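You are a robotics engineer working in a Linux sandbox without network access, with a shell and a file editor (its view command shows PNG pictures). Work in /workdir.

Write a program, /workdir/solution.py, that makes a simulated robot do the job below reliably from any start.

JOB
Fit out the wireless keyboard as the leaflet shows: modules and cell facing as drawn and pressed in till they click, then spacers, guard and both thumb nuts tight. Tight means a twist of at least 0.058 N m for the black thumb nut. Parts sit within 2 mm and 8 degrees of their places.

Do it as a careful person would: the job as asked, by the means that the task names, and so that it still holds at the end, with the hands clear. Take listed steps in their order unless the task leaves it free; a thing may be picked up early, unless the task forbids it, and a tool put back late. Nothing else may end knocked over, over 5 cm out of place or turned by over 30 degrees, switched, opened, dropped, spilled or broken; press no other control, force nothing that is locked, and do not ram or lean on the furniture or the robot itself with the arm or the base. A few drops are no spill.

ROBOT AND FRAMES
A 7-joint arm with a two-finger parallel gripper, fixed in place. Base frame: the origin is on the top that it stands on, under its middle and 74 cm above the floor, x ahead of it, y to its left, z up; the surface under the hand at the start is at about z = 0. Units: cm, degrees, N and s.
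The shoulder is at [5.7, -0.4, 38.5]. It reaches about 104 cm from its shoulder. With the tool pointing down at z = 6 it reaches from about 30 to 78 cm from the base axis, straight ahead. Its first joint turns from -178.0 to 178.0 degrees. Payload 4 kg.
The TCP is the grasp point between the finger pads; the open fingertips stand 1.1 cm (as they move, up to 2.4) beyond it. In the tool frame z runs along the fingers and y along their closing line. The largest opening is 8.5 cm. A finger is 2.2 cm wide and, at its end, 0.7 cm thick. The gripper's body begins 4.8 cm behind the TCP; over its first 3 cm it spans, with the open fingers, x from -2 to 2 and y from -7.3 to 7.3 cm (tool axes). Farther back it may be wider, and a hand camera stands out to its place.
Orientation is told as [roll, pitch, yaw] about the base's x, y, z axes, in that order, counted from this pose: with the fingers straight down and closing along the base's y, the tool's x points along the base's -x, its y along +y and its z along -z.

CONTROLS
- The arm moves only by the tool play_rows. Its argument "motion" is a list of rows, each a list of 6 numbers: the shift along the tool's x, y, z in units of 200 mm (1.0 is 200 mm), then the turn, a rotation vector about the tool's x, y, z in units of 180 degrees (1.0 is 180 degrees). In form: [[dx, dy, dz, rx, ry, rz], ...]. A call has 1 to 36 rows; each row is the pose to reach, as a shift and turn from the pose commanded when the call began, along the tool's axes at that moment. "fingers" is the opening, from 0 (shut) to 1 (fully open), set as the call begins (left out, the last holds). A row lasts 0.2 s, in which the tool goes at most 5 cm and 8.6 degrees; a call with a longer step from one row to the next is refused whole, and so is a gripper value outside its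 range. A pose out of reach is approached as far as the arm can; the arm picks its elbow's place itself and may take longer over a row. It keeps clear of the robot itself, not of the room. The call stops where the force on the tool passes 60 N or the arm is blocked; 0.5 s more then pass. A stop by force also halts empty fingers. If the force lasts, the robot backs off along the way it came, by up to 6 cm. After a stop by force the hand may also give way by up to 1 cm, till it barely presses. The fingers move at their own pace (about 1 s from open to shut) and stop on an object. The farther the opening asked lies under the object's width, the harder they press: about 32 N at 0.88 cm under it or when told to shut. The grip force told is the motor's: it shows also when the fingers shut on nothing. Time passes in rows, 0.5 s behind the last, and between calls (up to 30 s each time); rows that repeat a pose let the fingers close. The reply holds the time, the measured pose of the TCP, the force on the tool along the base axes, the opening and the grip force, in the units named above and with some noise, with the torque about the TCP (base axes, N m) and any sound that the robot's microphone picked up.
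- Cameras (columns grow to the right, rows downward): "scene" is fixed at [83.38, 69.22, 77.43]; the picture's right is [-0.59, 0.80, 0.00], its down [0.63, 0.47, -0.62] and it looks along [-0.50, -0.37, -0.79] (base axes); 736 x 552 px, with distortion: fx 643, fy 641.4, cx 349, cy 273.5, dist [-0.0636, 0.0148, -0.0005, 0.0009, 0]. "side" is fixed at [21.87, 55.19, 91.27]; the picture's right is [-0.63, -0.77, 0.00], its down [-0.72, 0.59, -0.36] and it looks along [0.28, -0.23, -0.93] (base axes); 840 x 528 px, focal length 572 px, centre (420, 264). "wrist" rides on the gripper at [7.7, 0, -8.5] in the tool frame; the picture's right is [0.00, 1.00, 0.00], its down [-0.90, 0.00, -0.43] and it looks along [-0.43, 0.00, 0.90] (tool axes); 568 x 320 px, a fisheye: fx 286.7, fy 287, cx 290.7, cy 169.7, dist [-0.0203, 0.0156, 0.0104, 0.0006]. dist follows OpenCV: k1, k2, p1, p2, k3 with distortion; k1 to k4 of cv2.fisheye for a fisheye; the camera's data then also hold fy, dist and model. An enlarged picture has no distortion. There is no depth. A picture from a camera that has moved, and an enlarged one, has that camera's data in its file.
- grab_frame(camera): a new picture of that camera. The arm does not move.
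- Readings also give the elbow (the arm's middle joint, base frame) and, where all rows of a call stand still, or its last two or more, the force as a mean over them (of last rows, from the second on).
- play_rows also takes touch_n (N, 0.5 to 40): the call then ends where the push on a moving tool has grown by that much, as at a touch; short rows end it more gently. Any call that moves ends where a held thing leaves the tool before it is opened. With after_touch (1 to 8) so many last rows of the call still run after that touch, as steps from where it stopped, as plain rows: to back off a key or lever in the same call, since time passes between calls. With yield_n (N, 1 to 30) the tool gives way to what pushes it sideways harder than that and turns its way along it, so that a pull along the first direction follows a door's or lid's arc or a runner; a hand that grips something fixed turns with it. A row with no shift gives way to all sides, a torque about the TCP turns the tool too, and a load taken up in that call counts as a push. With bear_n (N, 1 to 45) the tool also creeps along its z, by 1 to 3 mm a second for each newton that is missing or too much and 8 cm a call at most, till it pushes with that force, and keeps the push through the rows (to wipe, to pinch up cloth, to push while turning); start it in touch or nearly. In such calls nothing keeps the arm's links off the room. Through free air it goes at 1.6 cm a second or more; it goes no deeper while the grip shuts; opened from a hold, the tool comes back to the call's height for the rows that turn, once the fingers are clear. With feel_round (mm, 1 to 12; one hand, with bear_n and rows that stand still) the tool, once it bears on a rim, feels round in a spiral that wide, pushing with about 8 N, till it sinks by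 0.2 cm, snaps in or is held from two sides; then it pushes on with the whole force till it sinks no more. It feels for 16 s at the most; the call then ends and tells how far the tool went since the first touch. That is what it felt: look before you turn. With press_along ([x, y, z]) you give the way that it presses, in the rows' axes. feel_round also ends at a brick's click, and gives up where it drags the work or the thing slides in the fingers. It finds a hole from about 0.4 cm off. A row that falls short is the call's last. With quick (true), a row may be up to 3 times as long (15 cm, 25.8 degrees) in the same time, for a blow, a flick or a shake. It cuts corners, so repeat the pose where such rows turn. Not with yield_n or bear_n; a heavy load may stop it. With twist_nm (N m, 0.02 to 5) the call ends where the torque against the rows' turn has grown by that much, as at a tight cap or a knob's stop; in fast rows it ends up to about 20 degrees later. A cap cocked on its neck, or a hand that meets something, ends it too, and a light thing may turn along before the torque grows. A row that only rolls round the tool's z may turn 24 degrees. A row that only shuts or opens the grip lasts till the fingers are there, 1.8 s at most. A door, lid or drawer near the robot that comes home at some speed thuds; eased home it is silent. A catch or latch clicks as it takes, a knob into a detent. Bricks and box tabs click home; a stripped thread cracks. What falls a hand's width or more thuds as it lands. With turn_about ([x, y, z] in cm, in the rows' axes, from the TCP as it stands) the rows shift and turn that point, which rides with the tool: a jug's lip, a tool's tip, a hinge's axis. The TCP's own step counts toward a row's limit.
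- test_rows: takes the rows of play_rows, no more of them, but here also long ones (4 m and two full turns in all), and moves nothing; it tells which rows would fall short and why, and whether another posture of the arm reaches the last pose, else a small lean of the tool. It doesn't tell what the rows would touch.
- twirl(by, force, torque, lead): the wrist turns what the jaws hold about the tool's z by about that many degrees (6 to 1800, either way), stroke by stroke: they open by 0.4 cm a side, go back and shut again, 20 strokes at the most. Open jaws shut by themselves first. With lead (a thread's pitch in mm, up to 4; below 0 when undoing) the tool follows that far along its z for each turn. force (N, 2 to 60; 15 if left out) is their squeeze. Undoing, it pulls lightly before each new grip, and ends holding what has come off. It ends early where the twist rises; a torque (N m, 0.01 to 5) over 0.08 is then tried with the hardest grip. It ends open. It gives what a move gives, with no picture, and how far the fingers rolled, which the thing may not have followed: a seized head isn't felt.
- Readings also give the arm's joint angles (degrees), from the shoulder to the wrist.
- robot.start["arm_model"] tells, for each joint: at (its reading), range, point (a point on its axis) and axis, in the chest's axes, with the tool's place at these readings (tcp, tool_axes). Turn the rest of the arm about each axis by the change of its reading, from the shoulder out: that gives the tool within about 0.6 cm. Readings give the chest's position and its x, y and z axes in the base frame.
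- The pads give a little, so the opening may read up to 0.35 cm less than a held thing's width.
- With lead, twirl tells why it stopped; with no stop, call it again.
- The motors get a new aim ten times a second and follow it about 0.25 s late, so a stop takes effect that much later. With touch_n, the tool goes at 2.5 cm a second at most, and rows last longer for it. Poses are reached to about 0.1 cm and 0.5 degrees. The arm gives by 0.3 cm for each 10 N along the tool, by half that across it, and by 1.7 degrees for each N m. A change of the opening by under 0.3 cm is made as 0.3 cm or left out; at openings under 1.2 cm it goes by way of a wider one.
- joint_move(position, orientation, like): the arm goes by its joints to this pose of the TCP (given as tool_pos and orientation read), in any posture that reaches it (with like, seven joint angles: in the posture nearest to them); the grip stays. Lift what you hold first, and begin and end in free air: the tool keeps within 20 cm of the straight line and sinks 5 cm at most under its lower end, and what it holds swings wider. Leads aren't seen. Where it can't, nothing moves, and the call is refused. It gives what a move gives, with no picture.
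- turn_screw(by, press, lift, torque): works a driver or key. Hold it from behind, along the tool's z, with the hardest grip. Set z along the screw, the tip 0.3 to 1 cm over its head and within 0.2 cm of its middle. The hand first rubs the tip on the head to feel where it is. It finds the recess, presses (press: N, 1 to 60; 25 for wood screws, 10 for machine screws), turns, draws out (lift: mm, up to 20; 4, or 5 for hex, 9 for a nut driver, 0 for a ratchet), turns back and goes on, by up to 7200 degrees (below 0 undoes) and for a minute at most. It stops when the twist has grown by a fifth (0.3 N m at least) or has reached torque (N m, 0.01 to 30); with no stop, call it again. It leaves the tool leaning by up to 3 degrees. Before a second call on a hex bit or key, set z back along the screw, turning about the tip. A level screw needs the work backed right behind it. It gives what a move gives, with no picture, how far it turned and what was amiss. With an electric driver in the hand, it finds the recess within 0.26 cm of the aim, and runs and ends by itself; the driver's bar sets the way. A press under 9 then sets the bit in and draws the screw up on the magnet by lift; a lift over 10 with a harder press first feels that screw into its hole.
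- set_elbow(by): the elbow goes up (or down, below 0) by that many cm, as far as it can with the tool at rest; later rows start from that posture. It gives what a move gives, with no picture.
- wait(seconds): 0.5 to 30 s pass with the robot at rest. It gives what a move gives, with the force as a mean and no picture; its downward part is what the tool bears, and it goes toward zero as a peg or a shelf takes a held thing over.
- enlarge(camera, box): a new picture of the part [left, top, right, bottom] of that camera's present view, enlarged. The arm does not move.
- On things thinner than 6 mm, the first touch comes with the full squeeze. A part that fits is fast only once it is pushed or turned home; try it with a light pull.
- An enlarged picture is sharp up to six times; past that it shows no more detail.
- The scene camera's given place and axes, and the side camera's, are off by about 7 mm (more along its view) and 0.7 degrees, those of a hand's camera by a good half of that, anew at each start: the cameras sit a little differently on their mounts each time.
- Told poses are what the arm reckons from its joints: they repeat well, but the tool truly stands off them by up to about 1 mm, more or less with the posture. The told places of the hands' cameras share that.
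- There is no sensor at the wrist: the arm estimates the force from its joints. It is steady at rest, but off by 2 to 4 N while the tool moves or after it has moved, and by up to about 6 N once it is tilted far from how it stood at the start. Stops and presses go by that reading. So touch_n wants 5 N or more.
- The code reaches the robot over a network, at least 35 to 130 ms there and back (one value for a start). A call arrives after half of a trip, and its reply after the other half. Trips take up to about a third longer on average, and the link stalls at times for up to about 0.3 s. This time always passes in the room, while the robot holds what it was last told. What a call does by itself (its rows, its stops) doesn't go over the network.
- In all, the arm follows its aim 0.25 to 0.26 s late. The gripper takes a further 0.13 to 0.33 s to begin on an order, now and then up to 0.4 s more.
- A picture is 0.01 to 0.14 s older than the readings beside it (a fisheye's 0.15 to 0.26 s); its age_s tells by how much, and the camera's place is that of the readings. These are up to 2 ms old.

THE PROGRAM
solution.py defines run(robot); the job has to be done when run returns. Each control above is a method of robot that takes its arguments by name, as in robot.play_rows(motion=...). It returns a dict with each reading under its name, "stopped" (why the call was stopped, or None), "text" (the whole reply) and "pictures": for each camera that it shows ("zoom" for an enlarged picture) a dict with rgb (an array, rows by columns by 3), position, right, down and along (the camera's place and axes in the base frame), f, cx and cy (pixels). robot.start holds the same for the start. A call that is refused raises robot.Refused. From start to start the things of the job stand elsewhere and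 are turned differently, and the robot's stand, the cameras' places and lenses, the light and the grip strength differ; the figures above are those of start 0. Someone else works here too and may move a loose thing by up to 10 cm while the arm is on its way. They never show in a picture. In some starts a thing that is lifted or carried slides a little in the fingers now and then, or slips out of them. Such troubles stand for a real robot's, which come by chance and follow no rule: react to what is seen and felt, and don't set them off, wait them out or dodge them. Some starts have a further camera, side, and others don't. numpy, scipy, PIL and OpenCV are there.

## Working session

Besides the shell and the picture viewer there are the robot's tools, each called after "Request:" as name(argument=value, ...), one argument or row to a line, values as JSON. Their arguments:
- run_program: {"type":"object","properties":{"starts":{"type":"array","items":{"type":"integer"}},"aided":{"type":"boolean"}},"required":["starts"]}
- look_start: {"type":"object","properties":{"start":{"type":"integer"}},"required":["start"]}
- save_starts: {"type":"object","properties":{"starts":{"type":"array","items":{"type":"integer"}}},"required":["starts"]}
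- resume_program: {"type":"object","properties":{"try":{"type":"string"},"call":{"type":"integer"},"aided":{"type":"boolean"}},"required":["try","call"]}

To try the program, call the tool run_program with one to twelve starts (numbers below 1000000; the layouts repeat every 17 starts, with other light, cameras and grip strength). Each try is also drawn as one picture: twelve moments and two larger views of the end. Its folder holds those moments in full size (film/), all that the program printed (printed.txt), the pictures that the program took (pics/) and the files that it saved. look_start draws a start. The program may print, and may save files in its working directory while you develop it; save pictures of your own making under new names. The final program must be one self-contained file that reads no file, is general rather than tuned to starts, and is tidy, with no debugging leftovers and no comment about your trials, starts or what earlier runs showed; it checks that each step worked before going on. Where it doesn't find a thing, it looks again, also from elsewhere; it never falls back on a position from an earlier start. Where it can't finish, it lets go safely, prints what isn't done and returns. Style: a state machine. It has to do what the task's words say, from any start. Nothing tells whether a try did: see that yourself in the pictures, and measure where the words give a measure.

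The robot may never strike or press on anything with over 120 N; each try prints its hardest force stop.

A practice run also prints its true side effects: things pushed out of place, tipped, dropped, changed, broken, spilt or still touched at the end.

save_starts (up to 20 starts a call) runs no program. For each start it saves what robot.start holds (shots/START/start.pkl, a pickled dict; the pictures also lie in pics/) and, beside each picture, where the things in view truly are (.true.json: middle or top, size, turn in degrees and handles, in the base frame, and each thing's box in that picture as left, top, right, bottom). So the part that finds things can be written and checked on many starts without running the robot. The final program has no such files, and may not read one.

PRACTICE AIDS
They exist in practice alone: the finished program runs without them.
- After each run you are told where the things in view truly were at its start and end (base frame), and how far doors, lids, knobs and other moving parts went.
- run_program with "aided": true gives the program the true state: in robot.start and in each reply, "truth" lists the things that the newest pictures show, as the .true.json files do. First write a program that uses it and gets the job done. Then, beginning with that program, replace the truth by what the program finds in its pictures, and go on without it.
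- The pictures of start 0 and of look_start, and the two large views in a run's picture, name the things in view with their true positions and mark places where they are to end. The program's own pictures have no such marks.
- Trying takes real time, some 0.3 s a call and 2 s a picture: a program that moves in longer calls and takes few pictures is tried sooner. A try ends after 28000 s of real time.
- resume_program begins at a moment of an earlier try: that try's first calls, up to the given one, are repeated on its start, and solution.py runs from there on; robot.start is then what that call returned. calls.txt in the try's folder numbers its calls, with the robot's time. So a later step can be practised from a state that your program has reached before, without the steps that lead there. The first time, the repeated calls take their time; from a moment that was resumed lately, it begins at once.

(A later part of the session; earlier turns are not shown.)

```bash
cd /workdir && cat src/s0_geom.py src/s1_models.py
```

```text
"""Fits out the wireless keyboard: three modules, the cell, two spacers, the guard and two thumb nuts.

Lengths are in cm, angles in degrees, and poses are 4 x 4 matrices in the robot's base frame.
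Every thing is known as a set of painted convex solids. The same solids serve to find it in the
pictures and to keep the hand clear of it.
"""
import collections
import functools
import itertools

import cv2
import numpy as np
from scipy.linalg import block_diag
from scipy.ndimage import gaussian_filter
from scipy.optimize import least_squares
from scipy.spatial import ConvexHull
from scipy.spatial.transform import Rotation

X, Y, Z = np.eye(3)


class Setback(Exception):
    """A step did not work; the state machine decides how to go on."""


class Refusal(Setback):
    """The robot would not take an order, and nothing moved."""


# ---------------------------------------------------------------- geometry

def turn(vector):
    return cv2.Rodrigues(np.radians(np.asarray(vector, float)))[0]


def turn_of(R):
    return np.degrees(Rotation.from_matrix(R[:3, :3]).as_rotvec())


def pose(p=(0, 0, 0), R=None):
    T = np.eye(4)
    T[:3, 3] = p
    if R is not None:
        T[:3, :3] = R
    return T


def inverse(T):
    return pose(-T[:3, :3].T @ T[:3, 3], T[:3, :3].T)


def carry(T, points):
    return np.asarray(points, float) @ T[:3, :3].T + T[:3, 3]


def nudged(T, shift=(0, 0, 0), spin=(0, 0, 0)):
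    """The pose shifted, and turned about its own origin, along the axes of its parent frame."""
    return pose(T[:3, 3] + shift, turn(spin) @ T[:3, :3])


def gap(A, B):
    """The shift and the turn that lead from pose A to pose B."""
    return np.r_[B[:3, 3] - A[:3, 3], turn_of(B[:3, :3] @ A[:3, :3].T)]


def norm(v):
    return np.linalg.norm(v, axis=-1)


def unit(v):
    return v / (norm(v)[..., None] + 1e-12)


def angle(a, b):
    return np.degrees(np.arccos(np.clip(unit(a) @ unit(b), -1, 1)))


def wrap(a):
    return (a + 180) % 360 - 180


def heading(v):
    return np.degrees(np.arctan2(v[1], v[0]))


def righting(a, b=Z):
    """The least turn that brings direction a to direction b."""
    axis = np.cross(a, b)
    return turn(unit(axis if norm(axis) > 1e-9 else np.cross(a, X + 0.3 * Y)) * angle(a, b))


def level(T, z):
    """The pose set upright at the height z."""
    return pose([T[0, 3], T[1, 3], z], righting(T[:3, 2]) @ T[:3, :3])


def hand_axes(azimuth, pitch=0.0, roll=0.0):
    """Fingers down and the camera toward azimuth; a pitch above 0 leans the hand away from the camera's side."""
    return turn(Z * azimuth) @ np.diag([1.0, -1.0, -1.0]) @ turn(Y * pitch) @ turn(X * roll)


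def span(half, middle=0.0):
    return middle - half, middle + half


def ladder(reach, step):
    return np.arange(-int(reach / step), int(reach / step) + 1) * step


def box(x, y, z):
    return np.array(list(itertools.product(x, y, z)), float)


def ring(radius, z, sides=24, at=(0, 0)):
    a = np.arange(sides) * 2 * np.pi / sides
    return np.c_[at[0] + radius * np.cos(a), at[1] + radius * np.sin(a), np.full(sides, z)]


def rod(radius, z, sides=24, at=(0, 0)):
    return np.vstack([ring(radius, height, sides, at) for height in z])


def skin(x, y, z, step):
    """Points spread over the faces of a box."""
    axes = [np.linspace(a, b, max(2, int(np.ceil(abs(b - a) / step)) + 1)) for a, b in (x, y, z)]
    grid = box(*axes)
    return grid[((grid == grid.min(0)) | (grid == grid.max(0))).any(1)]


class Shape:
    """Painted convex solids, with points strung along their edges."""

    def __init__(self, solids, spacing=0.1):
        self.paints = np.array([paint for paint, _ in solids])
        self.solids = [np.asarray(points, float) for _, points in solids]
        self.corners = np.vstack(self.solids)
        planes, edges = [], []
        for k, points in enumerate(self.solids):
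            hull = ConvexHull(points)
            faces = hull.equations
            planes.append(np.unique(faces.round(6), axis=0))
            for i, j in [(i, j) for i, row in enumerate(hull.neighbors) for j in row if j > i]:
                bend = faces[i, :3] @ faces[j, :3]
                a, b = points[list(set(hull.simplices[i]) & set(hull.simplices[j]))]
                if bend < 0.99999 and norm(b - a) > 0.01:
                    count = max(1, int(norm(b - a) / spacing))
                    rest = np.r_[unit(b - a), faces[i, :3], faces[j, :3], bend > 0.85, k]
                    edges += [np.r_[a + (b - a) * (n + 0.5) / count, rest] for n in range(count)]
        self.first = np.cumsum([0] + [len(p) for p in planes[:-1]])
        self.planes = np.vstack(planes).astype(np.float32)
        edges = np.array(edges)
        self.dots, self.tangents, self.left, self.right = np.split(edges[:, :12], 4, axis=1)
        self.smooth, self.owner = edges[:, 12] > 0, edges[:, 13].astype(int)
        self.low, self.high, self.radius = self.corners.min(0), self.corners.max(0), norm(self.corners).max()
        self.bulk = max(1.0, self.radius / 2.6)
        hull = np.unique(ConvexHull(self.corners).equations.round(3), axis=0)
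        stable = hull[((-hull[:, :3] * hull[:, 3:]) @ hull[:, :3].T + hull[:, 3]).max(1) < 0.04]
        self.ups, self.heights = unit(-stable[:, :3]), -stable[:, 3]
        self.bold = np.array([norm(np.ptp(points, axis=0)) > 0.65 for points in self.solids])[self.owner]

    def cast(self, origin, rays):
        """For each ray, the solid that it meets first (-1 for none) and how far off that is."""
        slope = self.planes[:, :3] @ rays.T.astype(np.float32)
        slope[slope == 0] = 1e-9
        far = -(self.planes[:, :3] @ origin + self.planes[:, 3]).astype(np.float32)[:, None] / slope
        enter = np.maximum.reduceat(np.where(slope < 0, far, -np.inf), self.first)
        leave = np.minimum.reduceat(np.where(slope > 0, far, np.inf), self.first)
        enter[(enter >= leave) | (enter < 0)] = np.inf
        depth = enter.min(0)
        return np.where(np.isfinite(depth), enter.argmin(0), -1), depth

    def edges_seen(self, eye, fine=True):
        """The indices of the edge points that show from there; those of tiny solids only if fine."""
        toward, paints = eye - self.dots, self.paints[self.owner]
        left, right = (self.left * toward).sum(1) > 0, (self.right * toward).sum(1) > 0
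        index = np.flatnonzero(np.where(self.smooth, left != right, left | right | (paints == "glass"))
                               & (self.bold | fine) & (paints != "unseen"))
        toward, aside = toward[index], 0.02 * unit(np.cross(self.tangents[index], toward[index]))
        open_air = self.cast(eye, unit(-toward))[1] > norm(toward) - np.where(self.smooth[index], 0.3, 0.03)
        beside = [self.cast(eye, unit(s * aside - toward))[0] == self.owner[index] for s in (-1, 1)]
        return index[open_air & (beside[0] | beside[1]) | (paints[index] == "glass")]

    def distance(self, points):
        """How far each point lies outside the solids, at the least."""
        heights = self.planes[:, :3] @ points.T.astype(np.float32) + self.planes[:, 3:]
        return np.maximum.reduceat(heights, self.first).min(0)


# ---------------------------------------------------------------- the things

COLOURS = dict(white=(200, 200, 200), black=(35, 35, 38), hole=(5, 5, 5), blue=(30, 50, 130), red=(150, 40, 35),
               purple=(80, 35, 110), gold=(170, 135, 65), steel=(120, 120, 120), unseen=(170, 170, 160))

# Each paint's shades, from the dullest to the one under glare.
SHADES = dict(blue=[(12, 22, 60), (25, 42, 105), (70, 80, 145), (165, 168, 200)],
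              red=[(70, 12, 14), (140, 30, 34), (160, 85, 92), (215, 175, 185)],
              purple=[(45, 18, 70), (90, 45, 130), (130, 100, 160), (185, 165, 205)],
              green=[(8, 42, 18), (28, 95, 48), (60, 160, 95), (85, 170, 115)],
              gold=[(22, 35, 10), (55, 65, 22), (100, 75, 22), (185, 135, 45), (235, 210, 110)],
              black=[(8, 18, 14), (12, 12, 12), (30, 30, 33), (65, 65, 72)],
              steel=[(85, 85, 85), (140, 140, 145), (245, 245, 255)],
              glass=[(50, 62, 65), (160, 190, 197)],
              hole=[(0, 0, 0), (12, 7, 3)])

TELLTALES = dict(blue=dict(blue=1), red=dict(red=1), purple=dict(purple=1, black=0.3, gold=0.3), cell=dict(green=1, red=1),
                 spacer=dict(gold=1), nut=dict(black=1), guard=dict(glass=1))

# The kit's frame lies on the table under the middle of the green board: x to the right, y toward the leaflet.
BOARD_TOP, DECK, ROW, RAILS, RAIL_TOP = 1.0, 2.2, -0.65, 8.5, 1.7
SOCKET_TOP, STUD_TOP, STUDS, HOLDER = DECK + 0.7, DECK + 2.89, (-9.4, 9.4), -5.8
SIDES = ("left", "right")
SOCKETS = dict(blue=(-1.6, 1.052, 1.675, 0.762, 12), red=(2.3, 0.921, 0.914, 0.635, 6), purple=(6.0, 0.67, 1.294, 0.381, 9))


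def keyboard_solids():
    solids = [("white", box(span(10.2), (-5.0, 2.17), (DECK - 0.01, DECK))),
              ("unseen", box(span(9.65), (-10.4, -4.65), (DECK, DECK + 1.65)))]
    for paint, (x, half_x, half_y, row, count) in SOCKETS.items():
        solids += [(paint, box(span(half_x + 0.257, x), span(half_y + 0.257, ROW), (DECK, DECK + 0.003))),
                   ("black", box(span(half_x, x), span(half_y, ROW), (DECK, SOCKET_TOP)))]
    for x in STUDS:
        solids += [("gold", rod(0.553, (DECK, DECK + 0.003), 24, (x, ROW))),
                   ("steel", np.vstack([rod(0.198, (DECK, STUD_TOP - 0.19), 16, (x, ROW)), ring(0.08, STUD_TOP, 16, (x, ROW))]))]
    solids.append(("black", box(span(0.941, HOLDER), span(2.843, ROW), (DECK, DECK + 0.163))))
    for paint, side in (("red", 1), ("black", -1)):
        solids.append((paint, box(span(0.589, HOLDER), span(0.137, ROW + side * 2.708), (DECK, DECK + 1.378))))
        solids += [("steel", box(span(0.084, HOLDER + x), span(0.3, ROW + side * 1.8), (DECK, DECK + 1.08))) for x in (-0.841, 0.841)]
    return solids


def fixture_solids():
    """The keyboard's nest, and the foam blocks, pegs, rails and pins that the parts came on."""
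    wood = [box(span(11.1), (-11.5, 3.0), (0, DECK - 0.2))]
    wood += [box(span(0.2, x), span(0.3, y), (0, 1.65)) for x in span(0.93, -17.5) for y in span(1.8, -4)]
    wood += [box(span(0.3, x), span(2.2, RAILS), (0, RAIL_TOP)) for x in span(6.4)]
    wood += [rod(0.17, (0, 2.0), 8, (x, y)) for x in (17, 23) for y in (4.5, -4)]
    foam = [box(span(half_x, x), span(half_y, y), (0, 1.7))
            for x, y, half_x, half_y in ((-23.5, 5.5, 1.05, 1.7), (-17.5, 5.5, 0.92, 0.95), (-23.5, -4, 0.67, 1.3))]
    return [("gold", points) for points in wood] + [("black", points) for points in foam]


def leaflet_solids():
    """A leaning sheet on a prop, printed with a frame of panels; its origin lies under the middle of its foot."""
    face = pose([0, 0, 0.3], turn(X * 60))
    panels = [box(x, y, (0, 0.01)) for x in ((-20.1, 0), (0, 20.1)) for y in ((1.0, 9.75), (9.75, 18.45), (18.45, 27.25))]
    return [("paper", carry(face, points)) for points in panels + [box(span(21), (0.15, 30.3), (-0.4, 0))]] \
        + [("unseen", [(x, y, z) for x in span(20.9) for y, z in ((0.6, 0), (15.4, 26), (19.5, 0))])]


KEYBOARD = Shape(keyboard_solids(), 0.15)
BOARD = Shape([("mat", box(span(29), span(11.5), (0, BOARD_TOP)))], 50)
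FIXTURES = Shape(fixture_solids(), 5)
LEAFLET = Shape(leaflet_solids(), 0.5)
STAND = Shape([("unseen", box((-9, 15), (-12, 23), (0, 10.3))), ("unseen", rod(6, (0, 30), 8, (6, 0))),
               ("unseen", rod(5, (0, 90), 8, (-3, 17)))], 50)
SURROUNDINGS = Shape([("unseen", box(x, y, (0, top))) for x, y, top in (
    ((-130, 80), (52, 70), 150), ((64, 80), (-90, 70), 150), ((-130, -54), (-24, 70), 8), ((-130, -68), (15, 70), 36))], 500)
OBSTACLE = Shape([("unseen", rod(1.5, (0, 3), 8))], 50)
LEAFLET_ZONE = Shape([("unseen", [(x, y, z) for x in (-34, 34) for y, z in ((12, 0), (26, 27), (40, 27), (40, 0))])], 50)


def module_solids(paint, half_x, half_y, fittings, pads=True):
    """A module's frame lies in the middle of its board; its marked end is toward y."""
    row, count = SOCKETS[paint][3:]
    solids = [(paint, box(span(half_x), span(half_y), span(0.08)))]
    solids += [(finish, box(span(half), y, (0.08, top))) for finish, half, y, top in fittings]
    for x in (-row, row):
        solids.append(("black", box(span(0.125, x), span(0.127 * count), (-0.33, -0.08))))
        for y in (np.arange(count) - (count - 1) / 2) * 0.254:
            solids.append(("gold", box(span(0.034, x), span(0.034, y), (-0.88, -0.33))))
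            solids += [("gold", rod(0.097, (0.08, 0.082), 12, (x, y)))] * pads
    return solids


def lying(points):
    return points[:, [0, 2, 1]]


SHAPES = dict(
    blue=Shape(module_solids("blue", 0.9, 1.65, [("steel", 0.41, (1.04, 1.7), 0.4), ("black", 0.35, (-0.6, 0.1), 0.175)])),
    red=Shape(module_solids("red", 0.8, 1.4, [("steel", 0.485, (-1.18, 0.28), 0.3)])),
    purple=Shape(module_solids("purple", 0.7, 1.9, [("black", 0.6, (-1.8, 1.2), 0.295), ("gold", 0.45, (1.2, 1.91), 0.195)], False)),
    cell=Shape([("green", lying(rod(0.705, (-2.33, 1.25)))), ("red", lying(rod(0.705, (1.25, 2.34)))),
                ("steel", lying(rod(0.7, (-2.48, -2.33)))), ("steel", lying(rod(0.27, (2.34, 2.48))))]),
    spacer=Shape([("gold", rod(0.6, span(1.0), 6)), ("hole", rod(0.22, span(1.002), 6))]),
    nut=Shape([("black", np.vstack([rod(0.79, (-0.28, 0.34)), rod(0.73, (-0.35, 0.42)), ring(0.44, -0.45)])), ("black", rod(0.44, (-0.88, -0.45))),
               ("hole", rod(0.21, (-0.882, 0.422)))]))
SHAPES["guard"] = Shape([("glass", np.vstack([rod(0.5, span(0.15), 16, (x, y)) for x in span(9.7) for y in span(2.2)]))]
                        + [("glass", rod(0.22, span(0.15), 16, (x, 0))) for x in STUDS], 0.12)

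# In a search, a knob with ten sides stands for the nut: its upright edges answer to the lines of the knurling.
LOOKS = dict(SHAPES, nut=Shape([("black", rod(0.81, (-0.32, 0.38), 10)), ("black", rod(0.44, (-0.88, -0.32))), ("hole", rod(0.21, (-0.882, 0.382)))]))
MARKS = dict(dict.fromkeys(SOCKETS, [1.5 * Y, -1.5 * Y, X]), cell=[2 * Y, -2 * Y], spacer=[Z, -Z], nut=[Z, -Z], guard=[X, Y])

# The grips from straight above with which a part can be seated: the pads' offsets along it, and their depths below its origin.
SEATING_GRIPS = dict(dict.fromkeys(SOCKETS, ((0, -0.3, 0.3, -0.6, 0.6), (0.5, 0.4))), cell=((0, -0.25, 0.25), (0.45, 0.3)),
                     spacer=((0, -0.4, 0.4), (0.4, 0.1, -0.2)), nut=((0,), (0.5, 0.3)), guard=((1.4, 2.5, 3.6, 4.7), (0.4, 0.25, 0.17)))
```

```bash
cd /workdir && cat src/s3_arm.py
```

```text
# ---------------------------------------------------------------- the arm

HOME = np.diag([-1.0, 1.0, -1.0])
FULL_OPENING, EMPTY = 8.5, 0.25
PAD_WIDTH, PAD_THICKNESS, PAD_LENGTH = 2.2, 0.72, 3.75


def tip_depth(opening):
    """How far the fingertips stand beyond the TCP."""
    return np.sqrt(5.71 ** 2 - (opening / 2 - 0.53) ** 2) - 3.285


def finger_boxes(opening):
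    """The pads, their backs and the links, as spans along the tool's axes."""
    tip, y = tip_depth(opening), opening / 2
    one = [(span(PAD_WIDTH / 2), (y, y + PAD_THICKNESS), (tip - PAD_LENGTH, tip)),
           (span(0.75), (y + PAD_THICKNESS, y + 1.35), (tip - PAD_LENGTH, tip - 0.55)),
           (span(1.9), (y, y + 1.6), (tip - 7.0, tip - PAD_LENGTH)),
           (span(1.4), (y + 1.6, y + 3.4), (tip - 7.0, tip - PAD_LENGTH))]
    return one + [(x, (-b, -a), z) for x, (a, b), z in one]


HAND_BODY = np.vstack([skin(span(2.0), span(7.5), (-9.6, -4.7), 1.5), rod(3.9, np.arange(-27, -9, 2.0), 12),
                       skin((-5.5, -3.0), span(2.2), (-12.4, -8.2), 1.5), skin((6.3, 9.8), span(1.5), (-11.7, -8.1), 1.2),
                       skin((3.3, 7.8), span(5.0), (-17.2, -13.8), 2.0), rod(5.5, (-29, -32, -35), 12)])


@functools.lru_cache(None)
def finger_points(opening):
    return np.vstack([skin(*spans, 0.3 if k % 4 < 2 else 1.0) for k, spans in enumerate(finger_boxes(opening))])


class Kinematics:
    def __init__(self, start):
        model, chest = start["arm_model"], pose(start["chest position"], np.array(start["chest axes"]).T)
        self.at, (self.low, self.high) = np.array(model["at"]), np.array(model["range"]).T
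        self.points, self.axes = carry(chest, model["point"]), unit(np.array(model["axis"]) @ chest[:3, :3].T)
        self.tool = chest @ pose(model["tcp"], np.array(model["tool_axes"]).T)
        self.wrist = carry(inverse(self.tool), self.points[5])
        self.shoulder = self.points[1]
        self.upper, self.fore = norm(self.points[3] - self.points[1]), norm(self.points[5] - self.points[3])

    def forward(self, q):
        """The tool's pose, and a point on each joint's axis with its direction."""
        T, points, axes = np.eye(4), [], []
        for point, axis, change in zip(self.points, self.axes, q - self.at):
            points.append(T[:3, :3] @ point + T[:3, 3])
            axes.append(T[:3, :3] @ axis)
            R = turn(axis * change)
            T = T @ pose(point - R @ point, R)
        return T @ self.tool, np.array(points), np.array(axes)

    def stretch(self, T):
        """The share of the arm's length that this pose takes up."""
        return norm(carry(T, self.wrist) - self.shoulder) / (self.upper + self.fore)

    def postures(self, T, swings=(0, 20, -20, 45, -45)):
        """Joint angles for the pose, with the elbow up or swung aside by the third joint."""
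        wrist = carry(T, self.wrist)
        out = wrist - self.shoulder
        cosine = (out @ out - self.upper ** 2 - self.fore ** 2) / (2 * self.upper * self.fore)
        if not -0.8 < cosine < 0.95:
            return
        bend = np.degrees(np.arccos(cosine))
        lean = angle(out, Z) - heading([self.upper + self.fore * cosine, self.fore * np.sqrt(1 - cosine ** 2)])
        for swing in swings:
            q = np.array([heading(out), lean, swing, bend, 0, 0, 0])
            for _ in range(12):
                straight, points, axes = self.forward(q)
                if norm(wrist - points[5]) < 0.1:
                    break
                J = np.radians(np.cross(axes, points[5] - points))[[0, 1, 3]].T
                q[[0, 1, 3]] += np.clip(np.linalg.lstsq(J, wrist - points[5], rcond=None)[0], -25, 25)
            else:
                continue
            frame = np.array([np.cross(axes[5], axes[4]), axes[5], axes[4]])
            M = frame @ T[:3, :3] @ straight[:3, :3].T @ frame.T
            first, middle = heading(M[:2, 2]), angle(M[:, 2], Z)
            last = heading((turn(-Y * middle) @ turn(-Z * first) @ M)[:, 0])
            for ends in ([first, middle, last], [first + 180, -middle, last + 180]):
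                angles = wrap(np.r_[q[:4], ends])
                if self.slack(angles) > 3:
                    yield angles

    def nearest(self, T, q):
        """The joint angles for the pose that lie nearest to q, or None."""
        for _ in range(40):
            S, points, axes = self.forward(q)
            error = gap(S, T)
            if norm(error[:3]) < 0.1 and norm(error[3:]) < 0.3:
                return q
            J = np.hstack([np.radians(np.cross(axes, S[:3, 3] - points)), axes]).T
            freedom = np.clip(np.minimum(q - self.low, self.high - q) / 20, 0.05, 1) * J
            step = freedom.T @ np.linalg.solve(freedom @ J.T + 1e-3 * np.eye(6), error)
            q = np.clip(q + step * min(1, 8 / np.abs(step).max()), self.low + 1, self.high - 1)
        return None

    def slack(self, q):
        return np.minimum(q - self.low, self.high - q).min()

    def links(self, q):
        """The tool's pose, and points along the middle of the upper arm, the forearm and the wrist."""
        T, points, _ = self.forward(q)
        chain = points[[1, 3, 5, 6]]
        return T, np.vstack([np.linspace(a, b, 8) for a, b in zip(chain, chain[1:])])


class Arm:
    """The robot's controls in terms of poses, with its newest readings."""

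    def __init__(self, robot):
        self.robot, self.clicks, self.still = robot, 0, True
        self.note(robot.start)

    def note(self, reply):
        self.reply = reply
        self.pose = pose(reply["tool_pos"], Rotation.from_euler("xyz", reply["orientation"], degrees=True).as_matrix() @ HOME)
        self.joints, self.opening, self.stopped = np.array(reply["joint angles"]), reply["opening"], reply["stopped"]
        self.clicks += any(line.startswith("heard") and ("snap" in line or "click" in line) for line in reply["text"].split("\n"))

    def call(self, control, **arguments):
        try:
            self.note(getattr(self.robot, control)(**arguments))
        except self.robot.Refused as refusal:
            raise Refusal(f"{control} was refused: {refusal}")
        self.still = control == "wait"
        if "heard" in self.reply["text"]: print("   ", [l for l in self.reply["text"].split("\n") if "heard" in l])  #dbg

    def motion(self, poses):
        """The rows that lead through the poses; their turns count on past a half turn."""
        rows, spin = [], np.zeros(3)
        for T in poses:
            step = gap(np.eye(4), inverse(self.pose) @ T)
            spin = min((step[3:], step[3:] - 360 * unit(step[3:])), key=lambda option: norm(option - spin))
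            rows.append(np.r_[step[:3] / 20, spin / 180].tolist())
        return rows

    def reaches(self, poses):
        """Whether the arm could go through the poses from its present posture."""
        try:
            reply = self.robot.test_rows(motion=self.motion(poses))
            if reply.get("would fall short") or not hasattr(self, "shown"): self.shown = note("test", len(poses), reply["text"][:150])  #dbg
            return not reply.get("would fall short")
        except self.robot.Refused:
            return False

    def play(self, poses, **options):
        self.call("play_rows", motion=self.motion(poses), **options)

    def line(self, T, pace):
        """Poses on the straight way to T, at most pace apart."""
        step = gap(self.pose, T)
        count = int(np.clip(np.ceil(max(norm(step[:3]) / pace, norm(step[3:]) / 5)), 1, 35))
        return [nudged(self.pose, step[:3] * share, step[3:] * share) for share in np.arange(1, count + 1) / count] + [T]

    def trace(self, poses):
        for first in range(0, len(poses), 24):
            self.play(poses[first:first + 24])
            if self.stopped:
                raise Setback(self.stopped)
        if norm(gap(self.pose, poses[-1]) * [1, 1, 1, 0.2, 0.2, 0.2]) > 0.8:
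            raise Setback("the hand did not arrive")

    def glide(self, T, pace=1.0):
        self.trace(self.line(T, pace))

    def settle(self, T):
        """Small moves that take up what is left between the hand and the pose."""
        for _ in range(3):
            step = gap(self.pose, T)
            if norm(step[:3]) > 0.06 or norm(step[3:]) > 0.6:
                self.glide(T, 0.3)

    def feel(self, rise, pace, force=6.5):
        """Moves down, or up, and tells whether something was met on the way."""
        self.play(self.line(nudged(self.pose, Z * rise), pace), touch_n=force)
        return bool(self.stopped)

    def bear(self, force, **options):
        self.play([self.pose] * 4, bear_n=force, **options)

    def swing(self, T, q):
        """Goes to the pose by the joints; tells whether the robot took the order."""
        orientation = Rotation.from_matrix(T[:3, :3] @ HOME).as_euler("xyz", degrees=True)
        try:
            self.call("joint_move", position=T[:3, 3].tolist(), orientation=orientation.tolist(), like=q.tolist())
        except Refusal as refusal:  #dbg
            print("   ", str(refusal)[:300])  #dbg
            return False  #dbg
        except Refusal:
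            return False
        if self.stopped or norm(gap(self.pose, T)[:3]) > 1:
            raise Setback(self.stopped or "the hand did not arrive")
        return True

    def fingers(self, opening):
        self.play([self.pose] * 3, fingers=float(np.clip(opening / FULL_OPENING, 0, 1)))

    def rest(self):
        if not self.still:
            self.call("wait", seconds=0.5)
```

```bash
cd /workdir && cat src/s4_plan.py
```

```text
# ---------------------------------------------------------------- moving about

class Room:
    """What stands where, for keeping clear of it."""

    def __init__(self):
        self.things = {"stand": (STAND, np.eye(4))}

    def distances(self, points, skip=(), within=8.0):
        """How far each point is from the nearest thing, up to within."""
        least = np.full(len(points), within)
        for name, (shape, T) in self.things.items():
            if name not in skip:
                local = carry(inverse(T), points)
                near = ((local > shape.low - within) & (local < shape.high + within)).all(1)
                if near.any():
                    least[near] = np.minimum(least[near], shape.distance(local[near]))
        return least

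    def clearance(self, points, skip=(), within=8.0):
        return min(points[:, 2].min(), self.distances(points, skip, within).min())

    def floor(self, spots, names):
        """The height of the table, or of the top of one of these things, at each spot."""
        eye = np.r_[spots.mean(0), 3000]
        rays = unit(np.c_[spots, np.zeros(len(spots))] - eye)
        depths = [shape.cast(carry(inverse(T), eye), rays @ T[:3, :3])[1] for name, (shape, T) in self.things.items() if name in names]
        return np.maximum(0, eye[2] + np.min(depths, 0) * rays[:, 2])

    def paints_met(self, eye, rays):
        paints, nearest = np.full(len(rays), "", "U8"), np.full(len(rays), np.inf)
        for shape, T in self.things.values():
            solid, depth = shape.cast(carry(inverse(T), eye), rays @ T[:3, :3])
            paints, nearest = np.where(depth < nearest, shape.paints[solid], paints), np.minimum(depth, nearest)
        return paints

    def in_sight(self, eye, points):
        """Whether neither the leaflet nor the robot's stand hides the points."""
        rays = unit(points - eye)
        return all((shape.cast(carry(inverse(T), eye), rays @ T[:3, :3])[1] > norm(points - eye) - 1).all()
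                   for name, (shape, T) in self.things.items() if name in ("leaflet", "stand"))


class Pilot:
    """Takes the hand from one free pose to another."""

    def __init__(self, arm, kinematics, room):
        self.arm, self.kinematics, self.room = arm, kinematics, room
        self.load, self.hub = np.zeros((0, 3)), None

    def hand(self):
        fingers = [skin(*spans, 1.5) for spans in finger_boxes(self.arm.opening)]
        return np.vstack([HAND_BODY, self.load] + fingers)

    def posture(self, T, near=None):
        """The best joint angles for the pose that keep the arm off the room, or None."""
        def cost(q):
            travel = 0 if near is None else 0.15 * np.abs(q - near).max()
            return abs(q[2]) + 0.5 * abs(q[4]) + 2 * max(0, 25 - abs(q[5])) + 2 * max(0, 20 - self.kinematics.slack(q)) + travel

        for q in sorted(self.kinematics.postures(T), key=cost):
            if self.kinematics.slack(q) > 6 and self.room.clearance(self.kinematics.links(q)[1], ("stand",)) > 6:
                return q
        return None

    def approach(self, T, height, near=None):
        """Joint angles for the pose that much above T, such that the hand can go straight down to T; or None."""
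        low = self.posture(T, near)
        high = None if low is None else self.kinematics.nearest(nudged(T, Z * height), low)
        return high if high is not None and np.abs(high - low).max() < 25 and self.kinematics.slack(high) > 6 else None

    def margins(self, q, hand):
        """How far the hand and the arm's links are from the room in this posture."""
        T, links = self.kinematics.links(q)
        return np.array([self.room.clearance(carry(T, hand), within=3.0), self.room.clearance(links, ("stand",))])

    def passable(self, a, b, hand, margins):
        """Whether the joints may run evenly from a to b."""
        shares = np.linspace(0, 1, int(np.abs(b - a)[:6].max() / 2 + abs(b - a)[6] / 8) + 3)[1:]
        return all((self.margins(a + (b - a) * share, hand) >= margins).all() for share in np.r_[shares[::4], shares])

    def legs(self, a, b):
        """The stops on the even run from a to b, so close together that the tool never swings out far between them."""
        places = np.array([self.kinematics.forward(q)[0][:3, 3] for q in np.linspace(a, b, 9)])
        if places[:, 2].min() > places[[0, -1], 2].min() - 4 and norm(places - np.linspace(places[0], places[-1], 9)).max() < 18:
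            return [b]
        return self.legs(a, (a + b) / 2) + self.legs((a + b) / 2, b)

    def raised(self, q, height):
        """As a list, the posture that much higher, drawn in toward the shoulder if need be."""
        T = self.kinematics.forward(q)[0]
        inward = unit((self.kinematics.shoulder - T[:3, 3]) * [1, 1, 0])
        options = (self.kinematics.nearest(nudged(T, Z * height + inward * pull), q) for pull in (0, 3, 7) if height)
        return list(itertools.islice((option for option in options if option is not None), 1))

    def routes(self, a, b):
        """Lists of postures by which to get from a to b, the plainest first."""
        yield []
        ends = [([], [])]
        for height in (4, 9, 16, 24):
            leave, arrive = self.raised(a, height), self.raised(b, height)
            ends.append((leave, arrive))
            yield from (arrive, leave, leave + arrive)
        dice = np.random.default_rng(0)
        for k in range(200 if self.hub is not None else 0):
            middle = self.hub + dice.normal(size=7) * min(k / 3, 20)
            wrist = slice(6 if k % 2 == 0 else 4, 7)
            middle[wrist] = (a + (b - a) * dice.uniform())[wrist]
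            if self.kinematics.slack(middle) > 3:
                yield ends[dice.integers(5)][0] + [middle] + ends[dice.integers(5)][1]

    def gets_to(self, T, q):
        """Goes to the pose, in the posture q, by the plainest free route; tells whether there was one that the robot took."""
        hand = self.hand()
        least = np.minimum(self.margins(self.arm.joints, hand), self.margins(q, hand))
        margins = np.minimum([2.0, 5.5], least - [0.1 + 0.25 * abs(least[0]), 0.5])
        runs = (list(zip([self.arm.joints] + route, route + [q])) for route in self.routes(self.arm.joints, q))
        for route in itertools.islice((route for route in runs if all(self.passable(a, b, hand, margins) for a, b in route)), 3):
            stops = [stop for a, b in route for stop in self.legs(a, b)][:-1]
            if all(self.arm.swing(self.kinematics.forward(stop)[0], stop) for stop in stops) and self.arm.swing(T, q):
                return True
        return False

    def travel(self, T, q=None):
        q = self.posture(T, self.arm.joints) if q is None else q
        if q is None or not self.gets_to(T, q):
            raise Setback("there is no free way to a pose")

    def gates(self, a, b):
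        """The points beside the keyboard by which to go from a to b, so that nothing is carried over the keys."""
        kit = self.room.things["keyboard"][1]
        sides = [np.sign(x) * (abs(x) > 11.5) for x in carry(inverse(kit), [a, b])[:, 0]]
        return [carry(kit, [14 * side, ROW + 1.5, 0]) for side in sides if side and sides[0] != sides[1]]

    def follows(self, path):
        """Whether the arm gets through the poses from its present posture, with its links clear of the room."""
        def clearance(q):
            return self.room.clearance(self.kinematics.links(q)[1], ("stand",))

        q, margin = self.arm.joints, min(6.0, clearance(self.arm.joints) - 0.3)
        for T in path:
            q = self.kinematics.nearest(T, q)
            if q is None or clearance(q) < margin:
                return False
        return self.arm.reaches(path[:-2:len(path) // 33 + 1] + path[-2:])

    def way(self, T, depth):
        """Poses along which a held part can be carried to T, from where it can go down by depth; or None."""
        here, hand = self.arm.pose, self.hand()
        margin = min(1.5, 0.7 * min(self.room.clearance(carry(end, hand)) for end in (here, T)))
        tilt = turn_of(righting(T[2, :3], here[2, :3]))
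        yaw = turn_of(T[:3, :3] @ turn(-tilt) @ here[:3, :3].T)[2]
        points = self.gates(here[:3, 3], T[:3, 3]) + [T[:3, 3]]
        swivel = wrap(heading(T[:3, 3] - self.kinematics.shoulder) - heading(here[:3, 3] - self.kinematics.shoulder))
        sense = np.sign(self.kinematics.forward(self.arm.joints)[2][6, 2])
        for spin in sorted((yaw, yaw - 360 * np.sign(yaw)), key=lambda spin: max(150, abs(self.arm.joints[6] + sense * (spin - swivel)))):
            tests = 0
            for lift, rise_first, slow_turn in itertools.product((0, 1.5, 4, 8, 14), (0, 1), (0, 1)):
                top = max(here[2, 3], T[2, 3]) + lift
                stops = [here[:3, 3]] + [np.r_[point[:2], top] for point in [here[:3, 3]] * rise_first + points] + [T[:3, 3]]
                shares = np.r_[np.zeros(1 + rise_first), np.linspace(1 / len(points) if slow_turn else 1, 1, len(points)), 1]
                path = []
                for a, b, before, after in zip(stops, stops[1:], shares, shares[1:]):
                    count = int(np.ceil(max(norm(b - a) / 2, (after - before) * (abs(spin) + norm(tilt)) / 7)))
                    path += [pose(point, turn(Z * spin * share) @ here[:3, :3] @ turn(tilt * share)) for point, share in
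                             zip(np.linspace(a, b, count + 1)[1:], np.linspace(before, after, count + 1)[1:])]
                if tests < 3 and all(self.room.clearance(carry(S, hand), within=2.0) > margin for S in path):
                    tests += 1
                    if self.follows(path + [T, nudged(T, -Z * depth)]):
                        return path + [T]
        return None


# ---------------------------------------------------------------- choosing grips

Pinch = collections.namedtuple("Pinch", "axes width line seats")
Grasp = collections.namedtuple("Grasp", "grip width opening posture work cost")
HOVER = 3.5
LEAN_BACK, LEAN_FORWARD = 61, 46
POOR_GRIP, ROUGH_WORK = 2.5, 9


def pinches(kind):
    """The ways to close on a part: axes with y along the closing line, and the line on the part that the pads meet."""
    if kind in SOCKETS:
        half_x, half_y = SHAPES[kind].solids[0].max(0)[:2]
        return [Pinch(turn(Z * 90), 2 * half_x, np.linspace(-X, X, 40) * half_y, True),
                Pinch(np.eye(3), 2 * half_y, np.linspace(-X, X, 40) * half_x, False)]
    if kind == "cell":
        return [Pinch(turn(Y * roll) @ turn(Z * 90), 1.4, np.linspace(-X, X, 40) * 2.4, True) for roll in range(0, 360, 10)] \
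            + [Pinch(turn(Y * roll), 4.96, np.linspace(-X, X, 10) * 0.25, False) for roll in (0, 180)]
    if kind == "guard":
        across = {roll: turn(X * roll) @ [0, 2.7, 0] for roll in range(-30, 31, 5)}
        return [Pinch(turn(X * (roll + flip)), 2 * y + abs(z) / 9, np.linspace(-X, X, 100) * 9.7 - Z * (abs(z) + 0.08), roll == 0)
                for roll, (_, y, z) in across.items() for flip in (0, 180)]
    width, ends = (1.2, (-1.0, 1.0)) if kind == "spacer" else (1.6, (-0.28, 0.34))
    return [Pinch(turn(Z * spin), width, np.linspace(*ends, 20)[:, None] * Z, True) for spin in range(0, 180, 15)]


def layings(kind, closing):
    """The ways to lay a part down from a grip: its direction that then points up, and how much work is left."""
    if kind == "cell":
        tilts = {tilt: 1 + 3 * abs(np.sin(np.radians(tilt))) * (abs(closing[1]) < 0.9) for tilt in range(0, 360, 30)}
        up = np.cross(closing, Y + 1e-3 * X)
    elif abs(closing[2]) > 0.8:
        tilts, up = dict.fromkeys(range(0, 360, 30), 7), X - closing * closing[0]
    else:
        tilts, up = dict(spacer={0: 1, 180: 1, 90: 4, -90: 4}, nut={0: 1, 90: 4, -90: 4, 180: 7},
                         guard={0: 1, 180: 1}).get(kind, {0: 1, 180: 6}), Z - closing * closing[2]
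    if kind in SOCKETS and abs(closing[0]) > 0.7:
        # Stood on one end and leaning toward its pins, a module drops onto them.
        tilts.update({side * tilt: 1.3 + tilt / 60 for tilt in range(31, 78, 5) for side in (-1, 1)})
    return [(turn(closing * tilt) @ unit(up), work) for tilt, work in tilts.items()]


def strain(R, up):
    """The cost of the hand's lean, steep where its body or its camera nears the table; infinite beyond that."""
    share = angle(R[:, 2], -up) / (LEAN_BACK if R[:, 0] @ up > 0 else LEAN_FORWARD)
    return 0.3 * share ** 2 + 0.2 * share ** 8 if share < 1.1 else np.inf


def lowest(tips, up, width):
    """How far up the lowest corner of the open fingers lies, if their tips stand there once shut; all in the hand's axes."""
    drawn_back = min(0.1, tip_depth(width) - tip_depth(width + 0.6))
    return (tips - Z * drawn_back) @ up - PAD_WIDTH / 2 * abs(up[0]) - (width / 2 + 0.5 + PAD_THICKNESS) * abs(up[1])


def likes(kind, any_spin=False):
    """The turns that leave a part as it was."""
    if kind == "cell":
        return [turn(Y * roll) for roll in range(360)]
    spins, flips = dict(spacer=(3 if any_spin else 60, 180), nut=(3 if any_spin else 15, 360), guard=(180, 180)).get(kind, (360, 360))
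    return [turn(Z * spin) @ turn(X * flip) for spin in range(0, 360, spins) for flip in range(0, 360, flips)]


def squared(kind, T):
    """For a round part, the same pose with its x axis level."""
    if kind not in ("cell", "spacer", "nut"):
        return T
    axis = Y if kind == "cell" else Z
    across = np.cross(T[:3, :3] @ axis, Z)
    return T if norm(across) < 0.08 else pose(T[:3, 3], righting(T[:3, 0], across * (np.sign(across @ T[:3, 0]) or 1)) @ T[:3, :3])


def at_rest(kind, T, work):
    """Where a part that is let go in the pose T comes to lie, on a floor at the height 0."""
    corners = carry(T, SHAPES[kind].corners)
    pivot = corners[corners[:, 2] < corners[:, 2].min() + 0.05].mean(0)
    R = righting(T[:3, 2] * np.sign(T[2, 2])) if kind in (*SOCKETS, "guard") and work < 3 else np.eye(3)
    T = pose(pivot - R @ pivot, R) @ T
    return nudged(T, -Z * carry(T, SHAPES[kind].corners)[:, 2].min())


class Planner:
    """Chooses how to take a part: so that it can go straight to its seat, or else be laid down better."""

    def __init__(self, pilot, room):
        self.pilot, self.room = pilot, room

    def options(self, kind, T, pinch, R, floor):
        """For one attitude R of the hand to the part: (cost, where the fingertips stand, the width, the work then left)."""
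        world = T[:3, :3] @ R
        tips = box(ladder(2.61, 0.2) * SHAPES[kind].bulk, [0], ladder(1.81, 0.05))
        line = pinch.line @ pinch.axes.T @ R
        inside = np.minimum(PAD_WIDTH / 2 - np.abs(line[:, 0] - tips[:, :1]), tips[:, 2:] - line[:, 2])
        met = inside > 0.04
        bite, length = inside.max(1), met.mean(1) * norm(line[-1] - line[0])
        off_centre = norm(met @ line / np.maximum(met.sum(1), 1)[:, None])
        cost = 3 * np.exp(-np.maximum(bite, 0) / 0.08) + 0.1 / (length + 0.02) + 0.12 * off_centre + 0.04 * norm(tips) \
            + strain(world, Z) + 0.8 * abs(world[2, 1])
        cost[T[2, 3] + lowest(tips, world[2], pinch.width) < floor + 0.07] = np.inf
        found = []
        if pinch.seats and (pinch.axes[:, 2] @ R[:, 2] < -0.999 or kind == "spacer" and R[2, 2] > 0.999):
            offsets, depths = SEATING_GRIPS[kind]
            found += [(0.3 * abs(x - offsets[0]) + 0.5 * abs(z - depths[0]) + 0.6 * norm(world[2, :2]), np.array([x, 0, z]), pinch.width, 0)
                      for x in offsets for z in depths if T[2, 3] + lowest(np.array([x, 0, z]), world[2], pinch.width) > floor + 0.07]
        for up, work in layings(kind, R[:, 1]):
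            if strain(R, up) < 0.51:
                fall = np.maximum(0, (SHAPES[kind].corners @ up).min() + 0.08 - lowest(tips, up @ R, pinch.width))
                total = np.where(fall < 0.6, cost + work + 1.5 * fall + 1.3 * strain(R, up), np.inf).reshape(27, -1)
                best = total.argmin(1) + np.arange(27) * total.shape[1]
                found += [(total.flat[k], tips[k], pinch.width, work) for k in np.r_[best, best - 6] if total.flat[k] < work + 4]
        return found

    def neat_grips(self, kind, T, floor):
        """The grips that lie flat on the part's sides: the hand's axes in the part's frame, each with its options."""
        for pinch in pinches(kind):
            closing, up = pinch.axes[:, 1], T[2, :3]
            axes = pinch.axes if pinch.seats or abs(closing @ up) > 0.2 else righting(closing, closing - up * (closing @ up)) @ pinch.axes
            for side, lean in itertools.product((0, 180), range(-180, 180, 5)):
                R = axes @ turn(Y * lean) @ hand_axes(side)
                if strain(R, up) < np.inf and abs(R[:, 1] @ up) < 0.6:
                    yield R, self.options(kind, T, pinch, R, floor)

    def rough_grips(self, kind, T, floor):
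        """Grips from any side. The part may turn in the jaws, so they only serve to move it into the open."""
        level_axis = T[:3, np.abs(T[2, :2]).argmin()]
        for azimuth, pitch, roll in itertools.product(range(0, 360, 15), (0, -20, 20, 40), (0, -12, 12, -25, 25)):
            world = hand_axes(heading(level_axis) + azimuth, pitch, roll)
            R, options = T[:3, :3].T @ world, []
            dots = SHAPES[kind].dots @ R
            for x in ladder(0.8 + 0.8 * (kind == "cell"), 0.4):
                between = dots[np.abs(dots[:, 0] - x) < PAD_WIDTH / 2 - 0.05]
                low, high = between[:, 1].min(), between[:, 1].max()
                contacts = between[between[:, 1] < low + 0.03], between[between[:, 1] > high - 0.03]
                skew = norm((contacts[0].mean(0) - contacts[1].mean(0))[::2]) / (high - low)
                cost = ROUGH_WORK + 0.6 * skew + 0.4 * abs(x) + strain(world, Z) + 0.8 * abs(world[2, 1])
                deepest = max(np.percentile(contact[:, 2], 25) for contact in contacts)
                options += [(cost + 3 * np.exp(-bite / 0.12), np.array([x, (low + high) / 2, deepest + bite]), high - low, ROUGH_WORK)
                            for bite in (0.6, 0.4, 0.28, 0.2, 0.14, 0.08) if 0.6 < high - low < FULL_OPENING - 1.2]
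            yield R, [option for option in options if T[2, 3] + lowest(option[1], world[2], option[2]) > floor + 0.07]

    def cheapest(self, name, kind, T, grips, shunned=(), margin=0.08):
        """The cheapest of the grips that the room and the arm allow; those like the shunned ones cost more."""
        true, T, found = T, squared(kind, T), []
        for k, (R, options) in enumerate(grips(kind, T, self.room.floor(T[None, :2, 3], ("board",))[0])):
            world = T[:3, :3] @ R
            penalty = sum(0.6 for old in shunned if norm(turn_of(world @ old[:3, :3].T)) < 20)
            penalty += norm(turn_of(world @ self.pilot.arm.pose[:3, :3].T)) / 4000
            found += [(cost + penalty, k, R, *rest) for cost, *rest in options]
        best, postures = None, {}
        for cost, k, R, tips, width, work in sorted(found, key=lambda option: option[0]):
            if best and cost >= best.cost:
                break
            if postures.get(k, True) is None:
                continue
            hand = T @ pose(R @ (tips - Z * tip_depth(width)), R)
            body = self.room.clearance(carry(hand, HAND_BODY), (name,), 2.0)
            if body < -1.0:
                postures[k] = None
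            for play, extra in ((1.1, 0), (0.6, 0.15)) * int(body > 0.9):
                fingers = carry(hand, finger_points(round(width + play, 1)))
                free = self.room.distances(fingers, (name, "board"), 0.6).min()
                total = cost + extra + 1.2 * (0.6 - free) ** 2
                if (not best or total < best.cost) and free > margin and self.room.clearance(fingers, (name,), 0.6) > min(margin, 0.04) \
                        and self.room.clearance(fingers + Z * HOVER / 2, (name,), 0.6) > margin \
                        and all(SHAPES[kind].distance(carry(inverse(true), fingers + Z * rise)).min() > 0 for rise in (0, 0.5, 1, 2)):
                    if k not in postures:
                        postures[k] = self.pilot.approach(hand, HOVER, self.pilot.arm.joints)
                    if postures[k] is not None:
                        best = Grasp(inverse(true) @ hand, width, width + play, postures[k], work, total)
        return best

    def choose(self, name, kind, T, shunned):
        """A neat grasp if there is a sound one; else a rough one, or one for which the fingers have to squeeze by."""
        grasps = []
        for margin, grips in itertools.product((0.08, -0.1), [self.neat_grips] + [self.rough_grips] * (kind != "guard")):
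            grasp = self.cheapest(name, kind, T, grips, shunned, margin)
            if grasp and grasp.cost - grasp.work < POOR_GRIP:
                return grasp
            grasps += [grasp] if grasp else []
        return min(grasps, key=lambda grasp: grasp.cost - grasp.work, default=None)

    def seatings(self, step, seat, held, width):
        """The held part's poses on its seat that leave room for the hand to set it down, the handiest first."""
        name, kind, ways = step.name, step.kind, []
        for like in likes(kind) if kind != "nut" or norm(held[:2, 3]) < 0.15 else ():
            T = seat @ pose(R=like) @ inverse(held)
            lean = angle(T[:3, 2], -Z)
            if lean < (4 if kind == "nut" else 8):
                ways.append((lean + norm(gap(self.pilot.arm.pose, T)[3:]) / 200, T))
        fingers = finger_points(round(width + 0.7, 2))
        return [T @ held for _, T in sorted(ways, key=lambda way: way[0]) if self.room.clearance(carry(T, HAND_BODY), (name,), 2.0) > 0.9
                and self.room.clearance(carry(T, fingers) + Z * step.landing, (name,), 0.6) > 0]

    def free_spots(self, name, need):
        """Places on the board with that much room round them, near the hand and within easy reach."""
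        local = box(np.arange(-27, 27.1, 0.5), np.arange(-8, 9.1, 0.5), [BOARD_TOP + 0.5])
        spots = carry(self.room.things["board"][1], local)
        free = np.minimum(self.room.distances(spots, ("board", name), 5.0), (BOARD.high[:2] - np.abs(local[:, :2])).min(1))
        out = norm((spots - self.pilot.kinematics.shoulder)[:, :2])
        merit = np.minimum(free, need) - 0.02 * norm(spots - self.pilot.arm.pose[:3, 3]) - 0.2 * np.maximum(0, np.abs(out - 49) - 16)
        spots, merit = spots[free > 0.5 * need], merit[free > 0.5 * need]
        return spots[distinct(spots[:, None] / 13, merit, 50)] - Z * 0.5

    def berths(self, name, kind, rest, room):
        """The frames to which the pose rest may be moved: on the rails for the guard, else on free places of the board."""
        board, centred = self.room.things["board"][1], pose(-rest[:3, 3] * [1, 1, 0])
        if kind == "guard":
            return [[board @ pose([0, RAILS, RAIL_TOP], turn(Z * (azimuth - heading(rest[:3, 0])))) @ centred for azimuth in (0, 180)]]
        return [[pose(spot, turn(Z * azimuth)) @ centred for azimuth in range(0, 360, 30)]
                for spot in self.free_spots(name, SHAPES[kind].radius + room)]

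    def settings(self, name, kind, held, width):
        """The ways to set the held part on a free place: the work then left, the hand's pose, and where the part comes to lie."""
        hand, corners, fingers = self.pilot.arm.pose, carry(held, SHAPES[kind].corners), finger_points(round(width + 0.7, 2))
        ways = []
        for up, work in [(held[:3, :3] @ up, work) for up, work in layings(kind, held[1, :3])] + [(hand[2, :3], ROUGH_WORK - 1)]:
            fall = max(0.05, (corners @ up).min() + 0.08 - (fingers @ up).min())
            cost = work + 1.5 * fall + 0.5 * strain(np.eye(3), up)
            if cost < np.inf and fall < 0.9:
                ways.append((cost, work, pose(Z * (fall - (corners @ up).min()), righting(up))))
        for _, work, tilted in sorted(ways, key=lambda way: way[0]):
            rest = at_rest(kind, tilted @ held, work)
            for frames in self.berths(name, kind, rest, 1.0 if work == 1 else 2.0):
                for frame in sorted(frames, key=lambda frame: norm(gap(hand, frame @ tilted)[3:])):
                    T = frame @ tilted
                    if self.room.clearance(carry(T, HAND_BODY), (name,), 2.0) > 0.9 and self.room.distances(
                            carry(T, np.vstack([fingers, corners])), ("board", name), 1.0).min() > (0.05 if kind == "guard" else 0.5):
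                        if self.pilot.posture(T) is not None:
                            yield work, T, frame @ rest

    def laying(self, name, kind, held, width):
        """A setting after which the part is easily taken again: the way to above it, the hand's pose, and the part's."""
        settings = self.settings(name, kind, held, width)
        for _ in range(8):
            rated = []
            for work, T, rest in itertools.islice(settings, 12):
                after = self.cheapest(name, kind, rest, self.neat_grips)
                rated.append((after.cost if after else 20, T, rest))
                if rated[-1][0] < 0.4:
                    break
            for cost, T, rest in sorted(rated, key=lambda entry: entry[0])[:4]:
                way = cost < (0.8 if work < 3 else work) and self.pilot.way(nudged(T, Z * HOVER), HOVER)
                if way:
                    note(f"lay work {work:.1f} then {cost:.2f} lean {angle(T[:3, 2], -Z):.0f}", carry(inverse(self.room.things["board"][1]), rest[:3, 3]), len(rated))  #dbg
                    return way, T, rest
        for _, T, rest in itertools.islice(self.settings(name, kind, held, width), 0, 400, 5):
            way = self.pilot.way(nudged(T, Z * HOVER), HOVER)
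            if way:
                return way, T, rest
        raise Setback("there is no free place to lay the part down")
```

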